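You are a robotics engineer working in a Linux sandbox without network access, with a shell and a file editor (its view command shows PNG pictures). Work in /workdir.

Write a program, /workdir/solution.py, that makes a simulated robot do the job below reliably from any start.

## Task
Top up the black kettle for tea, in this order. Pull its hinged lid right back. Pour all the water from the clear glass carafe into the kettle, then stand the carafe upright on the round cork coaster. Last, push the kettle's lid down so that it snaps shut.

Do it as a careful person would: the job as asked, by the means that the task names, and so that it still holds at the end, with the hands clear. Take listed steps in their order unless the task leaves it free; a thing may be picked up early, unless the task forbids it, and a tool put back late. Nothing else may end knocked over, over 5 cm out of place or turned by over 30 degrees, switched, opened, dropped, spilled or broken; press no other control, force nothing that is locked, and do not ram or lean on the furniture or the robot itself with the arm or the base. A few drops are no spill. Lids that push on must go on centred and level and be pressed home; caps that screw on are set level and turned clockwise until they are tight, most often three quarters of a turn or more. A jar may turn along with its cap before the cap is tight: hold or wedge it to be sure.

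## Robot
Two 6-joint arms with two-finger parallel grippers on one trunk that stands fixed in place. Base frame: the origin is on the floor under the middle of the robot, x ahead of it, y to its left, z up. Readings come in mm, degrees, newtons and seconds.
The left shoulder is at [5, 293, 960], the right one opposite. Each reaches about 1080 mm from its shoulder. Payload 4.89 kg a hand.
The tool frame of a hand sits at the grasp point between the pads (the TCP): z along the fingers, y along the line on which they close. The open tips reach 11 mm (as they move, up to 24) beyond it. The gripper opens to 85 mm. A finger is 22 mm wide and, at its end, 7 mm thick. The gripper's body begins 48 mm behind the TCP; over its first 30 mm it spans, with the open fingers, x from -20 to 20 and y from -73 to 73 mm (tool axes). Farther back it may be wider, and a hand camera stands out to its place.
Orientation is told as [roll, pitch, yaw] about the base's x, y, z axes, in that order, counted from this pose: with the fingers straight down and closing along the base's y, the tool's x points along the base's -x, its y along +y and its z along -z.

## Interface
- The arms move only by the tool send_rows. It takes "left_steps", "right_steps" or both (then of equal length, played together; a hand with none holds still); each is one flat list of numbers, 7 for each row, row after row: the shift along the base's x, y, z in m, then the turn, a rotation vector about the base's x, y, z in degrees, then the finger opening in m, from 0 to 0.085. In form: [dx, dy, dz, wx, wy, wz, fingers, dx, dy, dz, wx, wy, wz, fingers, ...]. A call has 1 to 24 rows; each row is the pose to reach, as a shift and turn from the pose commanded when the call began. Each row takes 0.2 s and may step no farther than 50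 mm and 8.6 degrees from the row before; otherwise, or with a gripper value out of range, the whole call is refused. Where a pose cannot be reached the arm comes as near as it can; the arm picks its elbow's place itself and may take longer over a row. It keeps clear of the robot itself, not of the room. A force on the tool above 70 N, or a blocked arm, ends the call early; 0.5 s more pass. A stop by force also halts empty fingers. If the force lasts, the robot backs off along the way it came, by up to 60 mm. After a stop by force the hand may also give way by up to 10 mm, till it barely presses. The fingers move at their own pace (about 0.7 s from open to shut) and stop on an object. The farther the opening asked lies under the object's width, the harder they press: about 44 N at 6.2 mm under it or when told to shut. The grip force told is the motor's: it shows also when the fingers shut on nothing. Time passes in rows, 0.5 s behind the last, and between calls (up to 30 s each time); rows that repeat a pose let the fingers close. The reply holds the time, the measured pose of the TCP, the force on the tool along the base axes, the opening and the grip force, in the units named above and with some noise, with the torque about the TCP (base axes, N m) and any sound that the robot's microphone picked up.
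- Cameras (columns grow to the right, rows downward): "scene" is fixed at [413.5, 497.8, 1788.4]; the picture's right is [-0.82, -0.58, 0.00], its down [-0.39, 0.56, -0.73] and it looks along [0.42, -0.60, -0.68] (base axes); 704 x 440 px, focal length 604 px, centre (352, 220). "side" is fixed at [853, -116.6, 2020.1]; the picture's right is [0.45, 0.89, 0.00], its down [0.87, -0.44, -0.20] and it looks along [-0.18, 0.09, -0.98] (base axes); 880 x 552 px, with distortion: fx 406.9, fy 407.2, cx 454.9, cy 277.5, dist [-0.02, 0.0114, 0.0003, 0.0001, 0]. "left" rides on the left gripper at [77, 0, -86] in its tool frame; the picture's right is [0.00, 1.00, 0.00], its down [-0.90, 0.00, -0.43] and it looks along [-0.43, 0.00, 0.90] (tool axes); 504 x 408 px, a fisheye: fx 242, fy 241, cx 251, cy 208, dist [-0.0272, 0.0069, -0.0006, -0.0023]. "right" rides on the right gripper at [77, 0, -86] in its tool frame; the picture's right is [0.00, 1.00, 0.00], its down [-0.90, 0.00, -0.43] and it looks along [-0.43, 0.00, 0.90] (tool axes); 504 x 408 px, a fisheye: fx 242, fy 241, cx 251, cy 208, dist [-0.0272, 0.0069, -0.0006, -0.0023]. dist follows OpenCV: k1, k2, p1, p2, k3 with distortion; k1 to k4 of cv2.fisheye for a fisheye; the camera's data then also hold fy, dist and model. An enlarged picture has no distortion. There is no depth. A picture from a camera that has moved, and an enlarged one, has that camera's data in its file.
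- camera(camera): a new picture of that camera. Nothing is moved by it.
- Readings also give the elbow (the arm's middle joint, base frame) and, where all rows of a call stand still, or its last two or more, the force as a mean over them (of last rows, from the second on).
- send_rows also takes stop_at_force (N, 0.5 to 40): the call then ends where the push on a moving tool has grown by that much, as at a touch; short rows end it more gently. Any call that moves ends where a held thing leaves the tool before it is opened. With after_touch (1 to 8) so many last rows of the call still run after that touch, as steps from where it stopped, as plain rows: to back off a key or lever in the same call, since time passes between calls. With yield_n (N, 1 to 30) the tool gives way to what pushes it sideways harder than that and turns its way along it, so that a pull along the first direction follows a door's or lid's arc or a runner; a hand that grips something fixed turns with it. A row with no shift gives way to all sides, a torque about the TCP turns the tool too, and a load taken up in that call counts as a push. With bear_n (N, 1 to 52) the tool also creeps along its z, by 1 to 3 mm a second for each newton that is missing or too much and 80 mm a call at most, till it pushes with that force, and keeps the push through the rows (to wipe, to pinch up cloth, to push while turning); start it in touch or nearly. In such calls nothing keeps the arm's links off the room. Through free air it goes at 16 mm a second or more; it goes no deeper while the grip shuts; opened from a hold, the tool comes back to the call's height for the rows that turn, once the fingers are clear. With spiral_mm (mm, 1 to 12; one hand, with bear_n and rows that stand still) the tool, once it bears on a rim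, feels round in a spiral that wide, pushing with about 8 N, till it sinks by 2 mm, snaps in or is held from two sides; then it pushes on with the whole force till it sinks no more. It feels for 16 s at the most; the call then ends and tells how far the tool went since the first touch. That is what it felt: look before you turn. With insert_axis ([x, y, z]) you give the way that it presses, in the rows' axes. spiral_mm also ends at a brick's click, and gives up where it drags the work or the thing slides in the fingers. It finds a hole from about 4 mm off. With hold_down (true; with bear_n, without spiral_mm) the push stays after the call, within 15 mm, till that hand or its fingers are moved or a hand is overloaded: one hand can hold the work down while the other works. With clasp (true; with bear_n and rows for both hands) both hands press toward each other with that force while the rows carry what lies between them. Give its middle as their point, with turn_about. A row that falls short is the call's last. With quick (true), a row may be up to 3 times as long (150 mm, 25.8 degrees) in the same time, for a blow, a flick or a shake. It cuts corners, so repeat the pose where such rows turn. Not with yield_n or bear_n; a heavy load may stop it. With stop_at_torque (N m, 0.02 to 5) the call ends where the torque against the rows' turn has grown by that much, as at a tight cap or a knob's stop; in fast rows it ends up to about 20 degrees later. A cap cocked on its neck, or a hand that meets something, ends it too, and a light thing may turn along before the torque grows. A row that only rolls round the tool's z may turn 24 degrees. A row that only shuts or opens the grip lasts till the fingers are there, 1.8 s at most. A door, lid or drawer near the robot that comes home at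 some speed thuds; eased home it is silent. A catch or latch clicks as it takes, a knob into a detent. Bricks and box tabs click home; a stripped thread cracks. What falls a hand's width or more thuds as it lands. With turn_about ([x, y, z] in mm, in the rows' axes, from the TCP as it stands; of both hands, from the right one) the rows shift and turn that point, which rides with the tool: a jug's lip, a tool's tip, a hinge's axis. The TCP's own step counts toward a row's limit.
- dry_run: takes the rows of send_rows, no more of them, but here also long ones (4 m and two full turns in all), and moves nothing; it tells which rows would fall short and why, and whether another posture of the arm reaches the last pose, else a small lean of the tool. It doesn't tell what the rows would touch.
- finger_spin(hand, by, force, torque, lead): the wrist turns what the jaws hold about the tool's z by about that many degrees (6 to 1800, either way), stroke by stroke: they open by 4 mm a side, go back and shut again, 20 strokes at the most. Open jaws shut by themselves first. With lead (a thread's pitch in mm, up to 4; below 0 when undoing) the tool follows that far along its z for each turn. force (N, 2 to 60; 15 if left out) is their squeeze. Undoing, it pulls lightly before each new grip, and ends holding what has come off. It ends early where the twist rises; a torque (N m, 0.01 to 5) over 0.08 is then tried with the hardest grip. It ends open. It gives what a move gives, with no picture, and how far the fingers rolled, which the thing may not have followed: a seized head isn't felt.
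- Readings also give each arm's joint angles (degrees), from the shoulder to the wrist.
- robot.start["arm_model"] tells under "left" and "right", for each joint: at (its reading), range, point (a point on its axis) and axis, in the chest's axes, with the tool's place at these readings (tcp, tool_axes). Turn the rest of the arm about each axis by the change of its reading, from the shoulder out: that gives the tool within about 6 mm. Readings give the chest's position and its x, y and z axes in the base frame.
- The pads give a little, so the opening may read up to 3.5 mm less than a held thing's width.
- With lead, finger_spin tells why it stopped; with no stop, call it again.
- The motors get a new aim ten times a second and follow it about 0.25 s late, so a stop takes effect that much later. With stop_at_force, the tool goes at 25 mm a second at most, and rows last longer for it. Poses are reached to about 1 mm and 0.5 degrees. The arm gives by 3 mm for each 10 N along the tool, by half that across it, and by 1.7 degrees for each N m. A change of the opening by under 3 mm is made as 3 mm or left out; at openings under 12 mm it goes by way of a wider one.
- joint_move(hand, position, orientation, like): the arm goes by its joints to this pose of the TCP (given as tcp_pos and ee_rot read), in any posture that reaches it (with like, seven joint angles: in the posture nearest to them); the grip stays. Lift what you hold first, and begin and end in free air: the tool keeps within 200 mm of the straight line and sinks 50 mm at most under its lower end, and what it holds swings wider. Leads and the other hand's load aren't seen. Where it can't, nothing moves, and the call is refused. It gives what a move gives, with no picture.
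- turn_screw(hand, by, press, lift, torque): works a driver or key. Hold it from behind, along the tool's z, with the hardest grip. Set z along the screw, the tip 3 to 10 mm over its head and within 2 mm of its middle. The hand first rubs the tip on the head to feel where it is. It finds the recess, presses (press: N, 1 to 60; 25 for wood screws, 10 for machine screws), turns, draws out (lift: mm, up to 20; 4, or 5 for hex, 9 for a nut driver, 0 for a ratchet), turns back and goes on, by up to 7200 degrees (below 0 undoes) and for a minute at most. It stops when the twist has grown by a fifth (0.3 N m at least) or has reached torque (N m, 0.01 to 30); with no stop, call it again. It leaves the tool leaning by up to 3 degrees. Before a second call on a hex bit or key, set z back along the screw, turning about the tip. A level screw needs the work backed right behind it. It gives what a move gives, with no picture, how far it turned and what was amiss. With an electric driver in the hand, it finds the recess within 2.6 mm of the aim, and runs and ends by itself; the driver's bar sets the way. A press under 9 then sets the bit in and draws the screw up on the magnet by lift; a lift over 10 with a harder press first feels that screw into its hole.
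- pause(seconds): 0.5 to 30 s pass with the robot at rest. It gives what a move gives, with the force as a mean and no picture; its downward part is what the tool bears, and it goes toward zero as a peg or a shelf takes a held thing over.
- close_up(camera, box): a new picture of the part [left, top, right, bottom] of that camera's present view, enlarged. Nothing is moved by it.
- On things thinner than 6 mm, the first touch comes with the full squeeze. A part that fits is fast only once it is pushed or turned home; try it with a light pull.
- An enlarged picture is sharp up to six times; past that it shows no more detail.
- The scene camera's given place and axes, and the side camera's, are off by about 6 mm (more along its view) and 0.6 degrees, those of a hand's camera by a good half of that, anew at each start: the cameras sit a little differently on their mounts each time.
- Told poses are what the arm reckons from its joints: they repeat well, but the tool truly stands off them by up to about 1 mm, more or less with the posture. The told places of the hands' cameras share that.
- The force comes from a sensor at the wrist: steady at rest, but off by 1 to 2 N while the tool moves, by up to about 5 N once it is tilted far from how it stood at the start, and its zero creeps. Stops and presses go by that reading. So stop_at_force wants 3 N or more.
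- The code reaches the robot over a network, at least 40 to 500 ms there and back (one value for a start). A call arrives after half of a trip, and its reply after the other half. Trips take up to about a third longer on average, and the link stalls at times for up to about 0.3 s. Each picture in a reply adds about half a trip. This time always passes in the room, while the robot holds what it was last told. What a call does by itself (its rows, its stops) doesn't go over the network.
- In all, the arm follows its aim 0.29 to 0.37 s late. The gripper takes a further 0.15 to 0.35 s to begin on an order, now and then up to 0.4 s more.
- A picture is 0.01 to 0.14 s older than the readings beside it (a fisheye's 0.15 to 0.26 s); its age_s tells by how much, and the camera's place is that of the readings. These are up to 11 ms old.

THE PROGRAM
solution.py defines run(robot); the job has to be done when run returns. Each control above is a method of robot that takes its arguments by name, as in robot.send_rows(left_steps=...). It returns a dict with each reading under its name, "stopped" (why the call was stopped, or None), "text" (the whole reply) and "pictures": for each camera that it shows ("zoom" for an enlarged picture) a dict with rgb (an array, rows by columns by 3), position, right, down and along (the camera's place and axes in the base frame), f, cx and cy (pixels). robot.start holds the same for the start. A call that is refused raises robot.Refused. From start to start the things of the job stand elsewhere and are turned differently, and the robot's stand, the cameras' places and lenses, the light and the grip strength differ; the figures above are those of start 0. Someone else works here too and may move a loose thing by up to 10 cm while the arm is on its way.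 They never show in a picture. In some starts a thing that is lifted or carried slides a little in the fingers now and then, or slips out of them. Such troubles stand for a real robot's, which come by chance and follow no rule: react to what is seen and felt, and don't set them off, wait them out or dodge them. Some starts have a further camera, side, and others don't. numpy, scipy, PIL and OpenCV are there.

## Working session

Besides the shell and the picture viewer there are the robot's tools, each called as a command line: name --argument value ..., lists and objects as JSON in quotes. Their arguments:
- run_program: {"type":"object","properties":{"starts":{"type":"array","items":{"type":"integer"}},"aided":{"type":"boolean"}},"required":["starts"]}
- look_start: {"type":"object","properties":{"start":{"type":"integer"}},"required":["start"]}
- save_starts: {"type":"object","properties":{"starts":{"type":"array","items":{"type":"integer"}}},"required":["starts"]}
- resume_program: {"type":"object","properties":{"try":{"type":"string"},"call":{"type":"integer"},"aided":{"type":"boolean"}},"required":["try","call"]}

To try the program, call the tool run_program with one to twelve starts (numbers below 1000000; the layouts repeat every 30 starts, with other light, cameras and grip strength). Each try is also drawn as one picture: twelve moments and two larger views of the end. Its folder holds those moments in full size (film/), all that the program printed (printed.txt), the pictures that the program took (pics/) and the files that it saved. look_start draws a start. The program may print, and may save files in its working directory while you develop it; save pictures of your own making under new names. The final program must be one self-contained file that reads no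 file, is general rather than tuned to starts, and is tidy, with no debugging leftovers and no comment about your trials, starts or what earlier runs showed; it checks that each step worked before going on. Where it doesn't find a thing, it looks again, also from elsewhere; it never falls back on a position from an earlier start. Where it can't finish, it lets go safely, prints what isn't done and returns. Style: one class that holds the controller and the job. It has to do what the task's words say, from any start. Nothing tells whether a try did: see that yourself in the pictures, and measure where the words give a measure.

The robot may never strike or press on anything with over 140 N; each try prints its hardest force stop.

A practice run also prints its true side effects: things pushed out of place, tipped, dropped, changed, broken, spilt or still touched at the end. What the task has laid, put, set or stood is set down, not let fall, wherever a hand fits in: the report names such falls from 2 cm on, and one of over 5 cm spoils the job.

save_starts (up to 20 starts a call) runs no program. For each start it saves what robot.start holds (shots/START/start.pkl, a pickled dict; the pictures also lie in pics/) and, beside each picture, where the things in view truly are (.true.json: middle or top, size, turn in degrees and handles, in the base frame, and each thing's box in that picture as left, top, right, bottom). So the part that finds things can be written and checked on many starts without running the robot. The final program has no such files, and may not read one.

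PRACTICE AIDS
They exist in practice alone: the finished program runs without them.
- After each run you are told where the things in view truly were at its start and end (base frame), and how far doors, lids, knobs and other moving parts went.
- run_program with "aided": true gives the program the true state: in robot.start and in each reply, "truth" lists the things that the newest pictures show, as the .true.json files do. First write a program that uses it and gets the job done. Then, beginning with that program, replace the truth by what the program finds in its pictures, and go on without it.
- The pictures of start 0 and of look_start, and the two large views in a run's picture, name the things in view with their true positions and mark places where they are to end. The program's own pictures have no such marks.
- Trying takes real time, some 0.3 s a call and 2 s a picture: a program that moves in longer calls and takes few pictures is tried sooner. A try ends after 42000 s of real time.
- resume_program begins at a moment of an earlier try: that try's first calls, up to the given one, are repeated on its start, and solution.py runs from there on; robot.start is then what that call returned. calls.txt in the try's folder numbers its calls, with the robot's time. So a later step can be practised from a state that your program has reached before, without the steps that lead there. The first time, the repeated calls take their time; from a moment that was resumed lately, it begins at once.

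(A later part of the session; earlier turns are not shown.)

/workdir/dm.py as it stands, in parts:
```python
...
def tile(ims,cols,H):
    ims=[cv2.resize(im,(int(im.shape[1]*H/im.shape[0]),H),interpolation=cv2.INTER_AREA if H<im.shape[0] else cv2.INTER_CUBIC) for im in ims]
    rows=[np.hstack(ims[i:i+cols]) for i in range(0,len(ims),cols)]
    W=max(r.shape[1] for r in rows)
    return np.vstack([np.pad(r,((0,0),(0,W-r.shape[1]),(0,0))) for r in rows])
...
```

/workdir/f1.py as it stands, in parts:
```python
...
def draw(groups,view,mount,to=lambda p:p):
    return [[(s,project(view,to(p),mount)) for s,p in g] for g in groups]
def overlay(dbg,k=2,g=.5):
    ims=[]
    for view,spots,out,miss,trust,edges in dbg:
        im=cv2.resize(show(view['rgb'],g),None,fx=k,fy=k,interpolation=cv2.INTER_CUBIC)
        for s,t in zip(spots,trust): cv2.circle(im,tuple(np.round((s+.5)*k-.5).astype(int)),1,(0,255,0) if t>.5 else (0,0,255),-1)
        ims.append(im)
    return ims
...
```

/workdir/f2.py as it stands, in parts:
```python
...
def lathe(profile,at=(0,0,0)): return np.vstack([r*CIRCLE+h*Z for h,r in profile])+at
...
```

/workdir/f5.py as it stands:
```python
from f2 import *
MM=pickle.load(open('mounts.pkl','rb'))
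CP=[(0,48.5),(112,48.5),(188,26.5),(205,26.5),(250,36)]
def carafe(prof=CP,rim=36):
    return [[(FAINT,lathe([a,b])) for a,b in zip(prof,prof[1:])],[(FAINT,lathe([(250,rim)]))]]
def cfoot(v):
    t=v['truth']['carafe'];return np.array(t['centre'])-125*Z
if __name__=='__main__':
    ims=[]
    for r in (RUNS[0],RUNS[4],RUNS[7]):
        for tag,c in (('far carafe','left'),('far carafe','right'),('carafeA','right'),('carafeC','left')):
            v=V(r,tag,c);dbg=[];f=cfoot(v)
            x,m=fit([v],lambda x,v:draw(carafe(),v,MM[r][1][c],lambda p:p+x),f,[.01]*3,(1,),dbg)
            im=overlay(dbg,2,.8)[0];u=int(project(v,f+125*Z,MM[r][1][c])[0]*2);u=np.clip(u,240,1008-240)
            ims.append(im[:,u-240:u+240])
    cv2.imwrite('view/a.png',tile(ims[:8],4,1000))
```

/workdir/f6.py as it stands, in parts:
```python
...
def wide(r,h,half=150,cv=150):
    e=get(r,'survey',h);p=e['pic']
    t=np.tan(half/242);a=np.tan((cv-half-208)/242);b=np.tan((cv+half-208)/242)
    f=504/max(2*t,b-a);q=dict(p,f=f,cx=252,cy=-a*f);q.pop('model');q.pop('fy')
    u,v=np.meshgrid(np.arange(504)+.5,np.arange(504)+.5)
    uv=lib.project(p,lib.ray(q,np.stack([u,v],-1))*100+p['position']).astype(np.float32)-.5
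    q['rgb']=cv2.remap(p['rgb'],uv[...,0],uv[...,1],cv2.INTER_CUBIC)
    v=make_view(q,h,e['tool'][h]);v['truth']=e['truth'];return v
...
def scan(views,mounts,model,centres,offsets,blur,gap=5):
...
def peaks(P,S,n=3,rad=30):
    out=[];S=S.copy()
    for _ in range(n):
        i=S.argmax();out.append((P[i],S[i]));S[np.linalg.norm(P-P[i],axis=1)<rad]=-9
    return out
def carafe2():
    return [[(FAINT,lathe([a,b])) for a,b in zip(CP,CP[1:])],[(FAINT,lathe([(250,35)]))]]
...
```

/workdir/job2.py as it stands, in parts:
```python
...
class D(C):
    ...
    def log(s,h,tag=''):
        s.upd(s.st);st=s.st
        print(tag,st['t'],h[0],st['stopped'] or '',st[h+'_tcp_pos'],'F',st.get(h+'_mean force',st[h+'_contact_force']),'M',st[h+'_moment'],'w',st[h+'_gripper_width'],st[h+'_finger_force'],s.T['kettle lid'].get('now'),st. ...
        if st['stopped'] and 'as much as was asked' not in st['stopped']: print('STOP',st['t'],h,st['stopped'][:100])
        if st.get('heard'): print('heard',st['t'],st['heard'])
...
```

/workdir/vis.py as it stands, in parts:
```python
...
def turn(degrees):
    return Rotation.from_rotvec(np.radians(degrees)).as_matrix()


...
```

View /workdir/view/a.png

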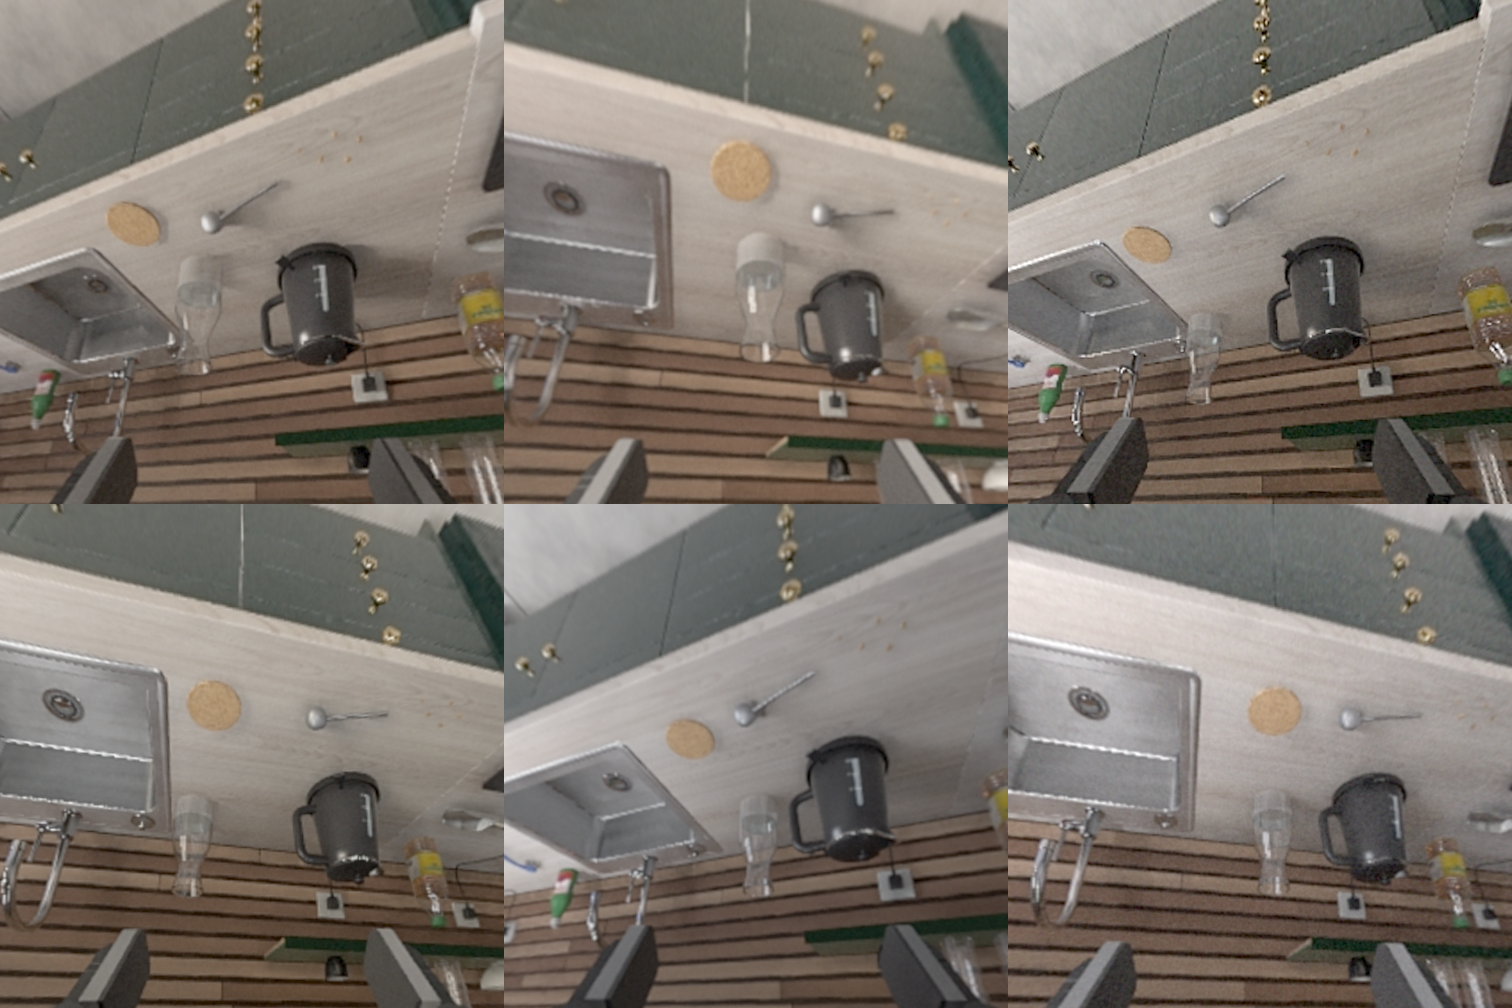

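```bash
cd /workdir && cat > f7.py <<'E'
from f6 import *
def tint(v):
    v=dict(v);l=np.log(cv2.GaussianBlur(v['rgb'],(0,0),1.)+12);v['image']=l[...,2]-l[...,0];return v
COASTER=[[(DARK,lathe([(0,50),(6,50)]))]]
def one(r):
    mt=MM[r][1];top=MM[r][0];ims=[]
    vs=[tint(wide(r,h)) for h in ('left','right')];o=np.array(vs[0]['truth']['coaster']['centre'])-3*Z
    g=np.arange(-38,39,4.)
    P,S=scan(vs,mt,COASTER,box(np.arange(520,1200,80),np.arange(-600,500,80),top),box(g,g,0),1,3)
    pk=peaks(P,S.mean(0),2,40);s=f'{r[-8:]} W {(pk[0][0]-o)[:2]} {pk[0][1]:.2f} {pk[1][1]:.2f}'
    g=np.arange(-19,20,2.)
    for name,tags in (('far',[('far coaster','right')]),('hov',[('hover','left')]),('hov2',[('hover2','left')]),('stood',[('stood','left'),('stood','right')])):
        vs=[tint(V(r,*t)) for t in tags];o=np.array(vs[0]['truth']['coaster']['centre'])-3*Z
        P,S=scan(vs,mt,COASTER,box(np.arange(-80,81,40),np.arange(-80,81,40),0)+[o[0],o[1],top],box(g,g,0),1.2,5)
        pk=peaks(P,S.mean(0),2,20)
        x,m=fit(vs,lambda x,v:draw(COASTER,v,mt[v['hand']],lambda p:p+x),pk[0][0],[5,5,.01],(2,1.5,1,1))
        s+=f' | {name} {(x-o)[:2].round(1)} {pk[0][1]:.2f} {pk[1][1]:.2f}'
    s+='\n        ';C=carafe2()
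    for name,tags in (('A',[('carafeA','left'),('carafeA','right')]),('C',[('carafeC','left')]),('stood',[('stood','left'),('stood','right')]),('sl',[('stood','left')]),('sr',[('stood','right')])):
        vs=[V(r,*t) for t in tags];f=cfoot(vs[0])
        P,S=scan(vs,mt,C,box(np.arange(-80,81,40),np.arange(-80,81,40),0)+[f[0],f[1],top+f[2]-845],box(g,g,0),1.2,5)
        pk=peaks(P,S.mean(0),2,12)
        x,m=fit(vs,lambda x,v:draw(C,v,mt[v['hand']],lambda p:p+x),pk[0][0],[5,5,.01],(3,2.5,2,2,2))
        s+=f' | {name} {(x-f)[:2].round(1)} {pk[0][1]:.2f} {pk[1][1]:.2f}'
    s+='\n        '
    for tag in ('held0','prepour','hover','hover2'):
        v=V(r,tag,'left');o,R=v['tools']['right'];t=v['truth']['carafe'];true=R.T@(np.array(t['centre'])-o)
        def model(x): Q=R@turn(Y*x[3])@R.T;return [[(s,(p-196*Z)@Q.T+o+R@x[:3]) for s,p in g] for g in C]
        best=[]
        for a in np.arange(-8,8.1,1):
            P,S=scan([v],mt,model([0,0,0,a]),np.zeros((1,3)),box(np.arange(-6,10.1,1),0,np.arange(-35,25,1))@R.T,1.2,5)
            best.append((S[0].max(),np.r_[R.T@P[S[0].argmax()],a]))
        sc,x0=max(best,key=lambda b:b[0]);dbg=[]
        x,m=fit([v],lambda x,v:draw(model(x),v,mt['left']),x0,[3,.5,5,2],(3,2.5,2,2,2),dbg)
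        s+=f' | {tag} {(x[:3]+turn(Y*x[3])@[71,0,0]-true).round(1)} a{x[3]:.1f}/{t["tilt"]} {sc:.2f}'
        if r==RUNS[0]: ims+=overlay(dbg,2,.8)
    if ims: cv2.imwrite('view/a.png',tile(ims,2,900))
    print(s,flush=True)
if __name__=='__main__':
    with Pool(2) as p: p.map(one,RUNS)
E
export OMP_NUM_THREADS=1 OPENBLAS_NUM_THREADS=1; time python3 f7.py
```

```text
_start35 W [ 1. -2.] 0.98 0.62 | far [-0.2  0.6] 0.95 0.20 | hov [ 1.9 -1.7] 0.97 0.30 | hov2 [ 1.6 -2.1] 0.85 0.52 | stood [ 0.5 -1. ] 0.84 0.26
         | A [0.9 0.3] 0.53 0.29 | C [ 2.3 -1.1] 0.54 0.40 | stood [ 0.2 -0.3] 0.54 0.26 | sl [0.3 0. ] 0.61 0.46 | sr [-0.9 -1.1] 0.49 0.29
         | held0 [ 0.6 -0.9  1.2] a0.1/0 0.45 | prepour [-1.1  0.1  0.1] a-0.1/0 0.56 | hover [ 0.3  0.3 -1.7] a-0.5/0 0.49 | hover2 [-0.3 -0.7 -0.5] a-1.6/1 0.47
_start11 W [ 0. -3.] 0.98 0.56 | far [ 0.5 -0.3] 0.95 0.25 | hov [-0.4 -5.7] 0.94 0.28 | hov2 [ 0.7 -3.5] 0.86 0.49 | stood [ 0.4 -2.5] 0.82 0.26
         | A [ 0.4 -1.4] 0.55 0.22 | C [ 1.9 -3. ] 0.50 0.26 | stood [-1.4 -0.8] 0.54 0.25 | sl [-1.8  0.8] 0.56 0.45 | sr [-2.1 -1.6] 0.53 0.30
         | held0 [-2.  -0.8 -0.8] a-0.7/0 0.46 | prepour [-1.8  0.   0.3] a-2.3/2 0.52 | hover [-2.2 -0.2 -2.3] a-1.4/1 0.47 | hover2 [-1.7 -0.2 -0.8] a-0.4/1 0.48
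_start30 W [2. 1.] 0.98 0.58 | far [0.4 0.6] 0.95 0.23 | hov [ 0.7 -1.2] 0.94 0.27 | hov2 [ 0.7 -1.6] 0.85 0.49 | stood [ 0.4 -0.4] 0.80 0.22
         | A [0.6 0.6] 0.60 0.26 | C [ 0.7 -0.3] 0.52 0.32 | stood [-0.2  1.2] 0.54 0.26 | sl [-1.1  2.3] 0.57 0.44 | sr [1.6 1.7] 0.57 0.35
         | held0 [ 1.1 -0.2  0.8] a-0.7/0 0.45 | prepour [ 0.6 -0.2 -0.6] a-0.3/0 0.54 | hover [ 1.2  0.2 -0.8] a0.9/1 0.46 | hover2 [ 0.2  0.2 -0.8] a0.9/1 0.51
9_start8 W [0. 2.] 0.99 0.67 | far [-0.  1.] 0.98 0.26 | hov [ 1.  -2.4] 0.94 0.31 | hov2 [ 1.2 -1.4] 0.88 0.52 | stood [ 0.8 -0.6] 0.84 0.32
         | A [1.3 0.6] 0.58 0.23 | C [1.5 0.2] 0.55 0.31 | stood [-0.1  0.8] 0.54 0.34 | sl [-1.4  3. ] 0.56 0.50 | sr [1.6 1.6] 0.57 0.27
         | held0 [1.8 0.  0.4] a-0.7/0 0.48 | prepour [1.1 0.2 1. ] a-0.2/0 0.57 | hover [-0.5 -0.1 -2.4] a-0.4/0 0.56 | hover2 [ 1.2  0.2 -0.9] a-0.1/0 0.49
0_start1 W [1. 2.] 0.98 0.55 | far [0.1 0.7] 0.94 0.21 | hov [ 1.2 -2.1] 0.95 0.38 | hov2 [ 1.1 -0.6] 0.89 0.54 | stood [ 1.4 -0.2] 0.82 0.27
         | A [ 0.8 -0. ] 0.46 0.20 | C [1.  0.4] 0.43 0.32 | stood [0.7 0.4] 0.51 0.25 | sl [-1.  3.] 0.56 0.42 | sr [2.  0.4] 0.50 0.26
         | held0 [-0.3  0.3 -0.2] a-0.3/0 0.45 | prepour [0.4 0.8 0.7] a-0.2/0 0.52 | hover [-0.5  0.7 -1.1] a-0.1/1 0.43 | hover2 [0.8 0.7 0.6] a0.9/1 0.46
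0_start2 W [1. 0.] 0.99 0.56 | far [ 1.3 -0. ] 0.95 0.19 | hov [ 1.4 -1.5] 0.96 0.28 | hov2 [ 1.2 -1.4] 0.85 0.48 | stood [-0.2 -1.2] 0.89 0.27
         | A [1.5 0.6] 0.55 0.30 | C [ 1.2 -0.1] 0.51 0.38 | stood [-0.9  0.5] 0.50 0.29 | sl [-0.7  1. ] 0.56 0.46 | sr [-4.4 -2.2] 0.46 0.28
         | held0 [-0.2  0.7  0.8] a-0.4/0 0.44 | prepour [-1.1  1.1  1.3] a-2.6/2 0.55 | hover [-0.4  0.9  0.9] a-2.8/2 0.48 | hover2 [-1.4  0.5  0. ] a-1.7/1 0.48
_start10 W [1. 2.] 0.96 0.50 | far [1.  0.2] 0.95 0.17 | hov [ 0.6 -0.1] 0.93 0.33 | hov2 [ 0.7 -0.4] 0.82 0.48 | stood [1.2 0.4] 0.83 0.20
         | A [1.8 0.2] 0.53 0.24 | C [0.5 0.1] 0.48 0.24 | stood [0.5 1.1] 0.50 0.26 | sl [-1.2  3.8] 0.53 0.46 | sr [1.9 1.5] 0.50 0.27
         | held0 [3.  0.6 0.8] a0.3/1 0.42 | prepour [ 1.1 -0.  -1.3] a0.1/0 0.57 | hover [ 1.5 -0.3 -1.3] a0.2/0 0.51 | hover2 [ 1.3 -0.1 -0.3] a-0.3/0 0.53
0_start4 W [ 1. -2.] 0.99 0.55 | far [ 1.  -0.3] 0.96 0.29 | hov [ 2.3 -3.5] 0.89 0.35 | hov2 [ 2.3 -2.3] 0.83 0.45 | stood [ 1.7 -1.1] 0.88 0.28
         | A [ 1. -1.] 0.56 0.23 | C [ 2.3 -2.1] 0.51 0.29 | stood [-1.2 -1.1] 0.53 0.25 | sl [ 0.7 -2.7] 0.55 0.38 | sr [-2.9 -2.3] 0.55 0.38
         | held0 [-1.7 -0.1  0.2] a-0.8/0 0.47 | prepour [0.1 0.6 0.6] a-0.9/0 0.52 | hover [-1.6 -0.5 -2.1] a-1.9/2 0.45 | hover2 [-0.9 -0.2 -1.5] a-2.8/2 0.43
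0_start5 W [ 1. -2.] 0.97 0.58 | far [-0.4  0.5] 0.97 0.20 | hov [ 0.5 -1.2] 0.93 0.28 | hov2 [ 0.9 -1. ] 0.85 0.43 | stood [ 0.2 -0. ] 0.87 0.23
         | A [-1.1  0.1] 0.53 0.27 | C [ 1.4 -1.7] 0.54 0.38 | stood [-1.2  1.1] 0.53 0.25 | sl [-0.9  1.1] 0.59 0.46 | sr [-2.4  0.3] 0.50 0.31
         | held0 [ 1.2 -0.  -1.1] a-0.1/0 0.46 | prepour [0.2 1.  0.6] a-0.8/0 0.53 | hover [ 0.7 -0.1 -1.5] a-2.1/2 0.48 | hover2 [ 0.7  0.9 -0.4] a-1.5/2 0.46
0_start7 W [3. 2.] 0.98 0.54 | far [1.  0.1] 0.95 0.25 | hov [ 1.3 -1.8] 0.96 0.28 | hov2 [ 2.2 -2.3] 0.86 0.58 | stood [ 2.3 -1. ] 0.82 0.26
         | A [ 2.  -0.8] 0.55 0.21 | C [ 2.8 -1.3] 0.56 0.40 | stood [1.  0.6] 0.57 0.27 | sl [0.7 0.9] 0.58 0.51 | sr [0.9 0.5] 0.57 0.34
         | held0 [-2.7  0.4 -0.2] a-0.3/0 0.50 | prepour [-2.2  0.9  2.6] a-2.7/2 0.55 | hover [-0.9  0.6  0.4] a-1.6/1 0.49 | hover2 [-2.4  0.4  1.1] a-0.8/1 0.52
0_start6 W [1. 0.] 0.99 0.65 | far [0.4 0.6] 0.95 0.19 | hov [ 0.9 -0.2] 0.96 0.33 | hov2 [ 1.1 -0.3] 0.83 0.50 | stood [0.9 0.3] 0.87 0.23
         | A [-0.6  0. ] 0.59 0.26 | C [-1.8  0.5] 0.56 0.35 | stood [0.  0.1] 0.50 0.26 | sl [-0.5  1.5] 0.57 0.45 | sr [-1.7 -1.5] 0.46 0.26
         | held0 [ 0.9 -1.2  0.4] a-0.2/0 0.46 | prepour [ 1.3 -0.8  0.8] a-0.8/1 0.59 | hover [-0.5 -0.5 -0.8] a-1.2/1 0.49 | hover2 [-0.7 -0.6 -0.1] a-1.2/1 0.51
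0_start9 W [ 2. -2.] 0.98 0.50 | far [1.4 0.2] 0.96 0.26 | hov [ 2.2 -3.7] 0.94 0.32 | hov2 [ 2.1 -2.4] 0.83 0.43 | stood [ 1.5 -0.2] 0.85 0.25
         | A [ 1.6 -0.5] 0.60 0.24 | C [ 4.7 -1.7] 0.55 0.31 | stood [-0.1  0.2] 0.58 0.32 | sl [ 0.2 -0.6] 0.62 0.43 | sr [0.4 0.8] 0.56 0.44
         | held0 [-1.3 -0.7  2.6] a-0.6/0 0.49 | prepour [-0.8  0.6  1.4] a-0.1/0 0.56 | hover [-1.7  1.  -0.4] a-1.1/1 0.54 | hover2 [-0.8  0.1 -0. ] a-0.8/1 0.59
real	0m49.916s
user	1m28.527s
sys	0m8.804s
```

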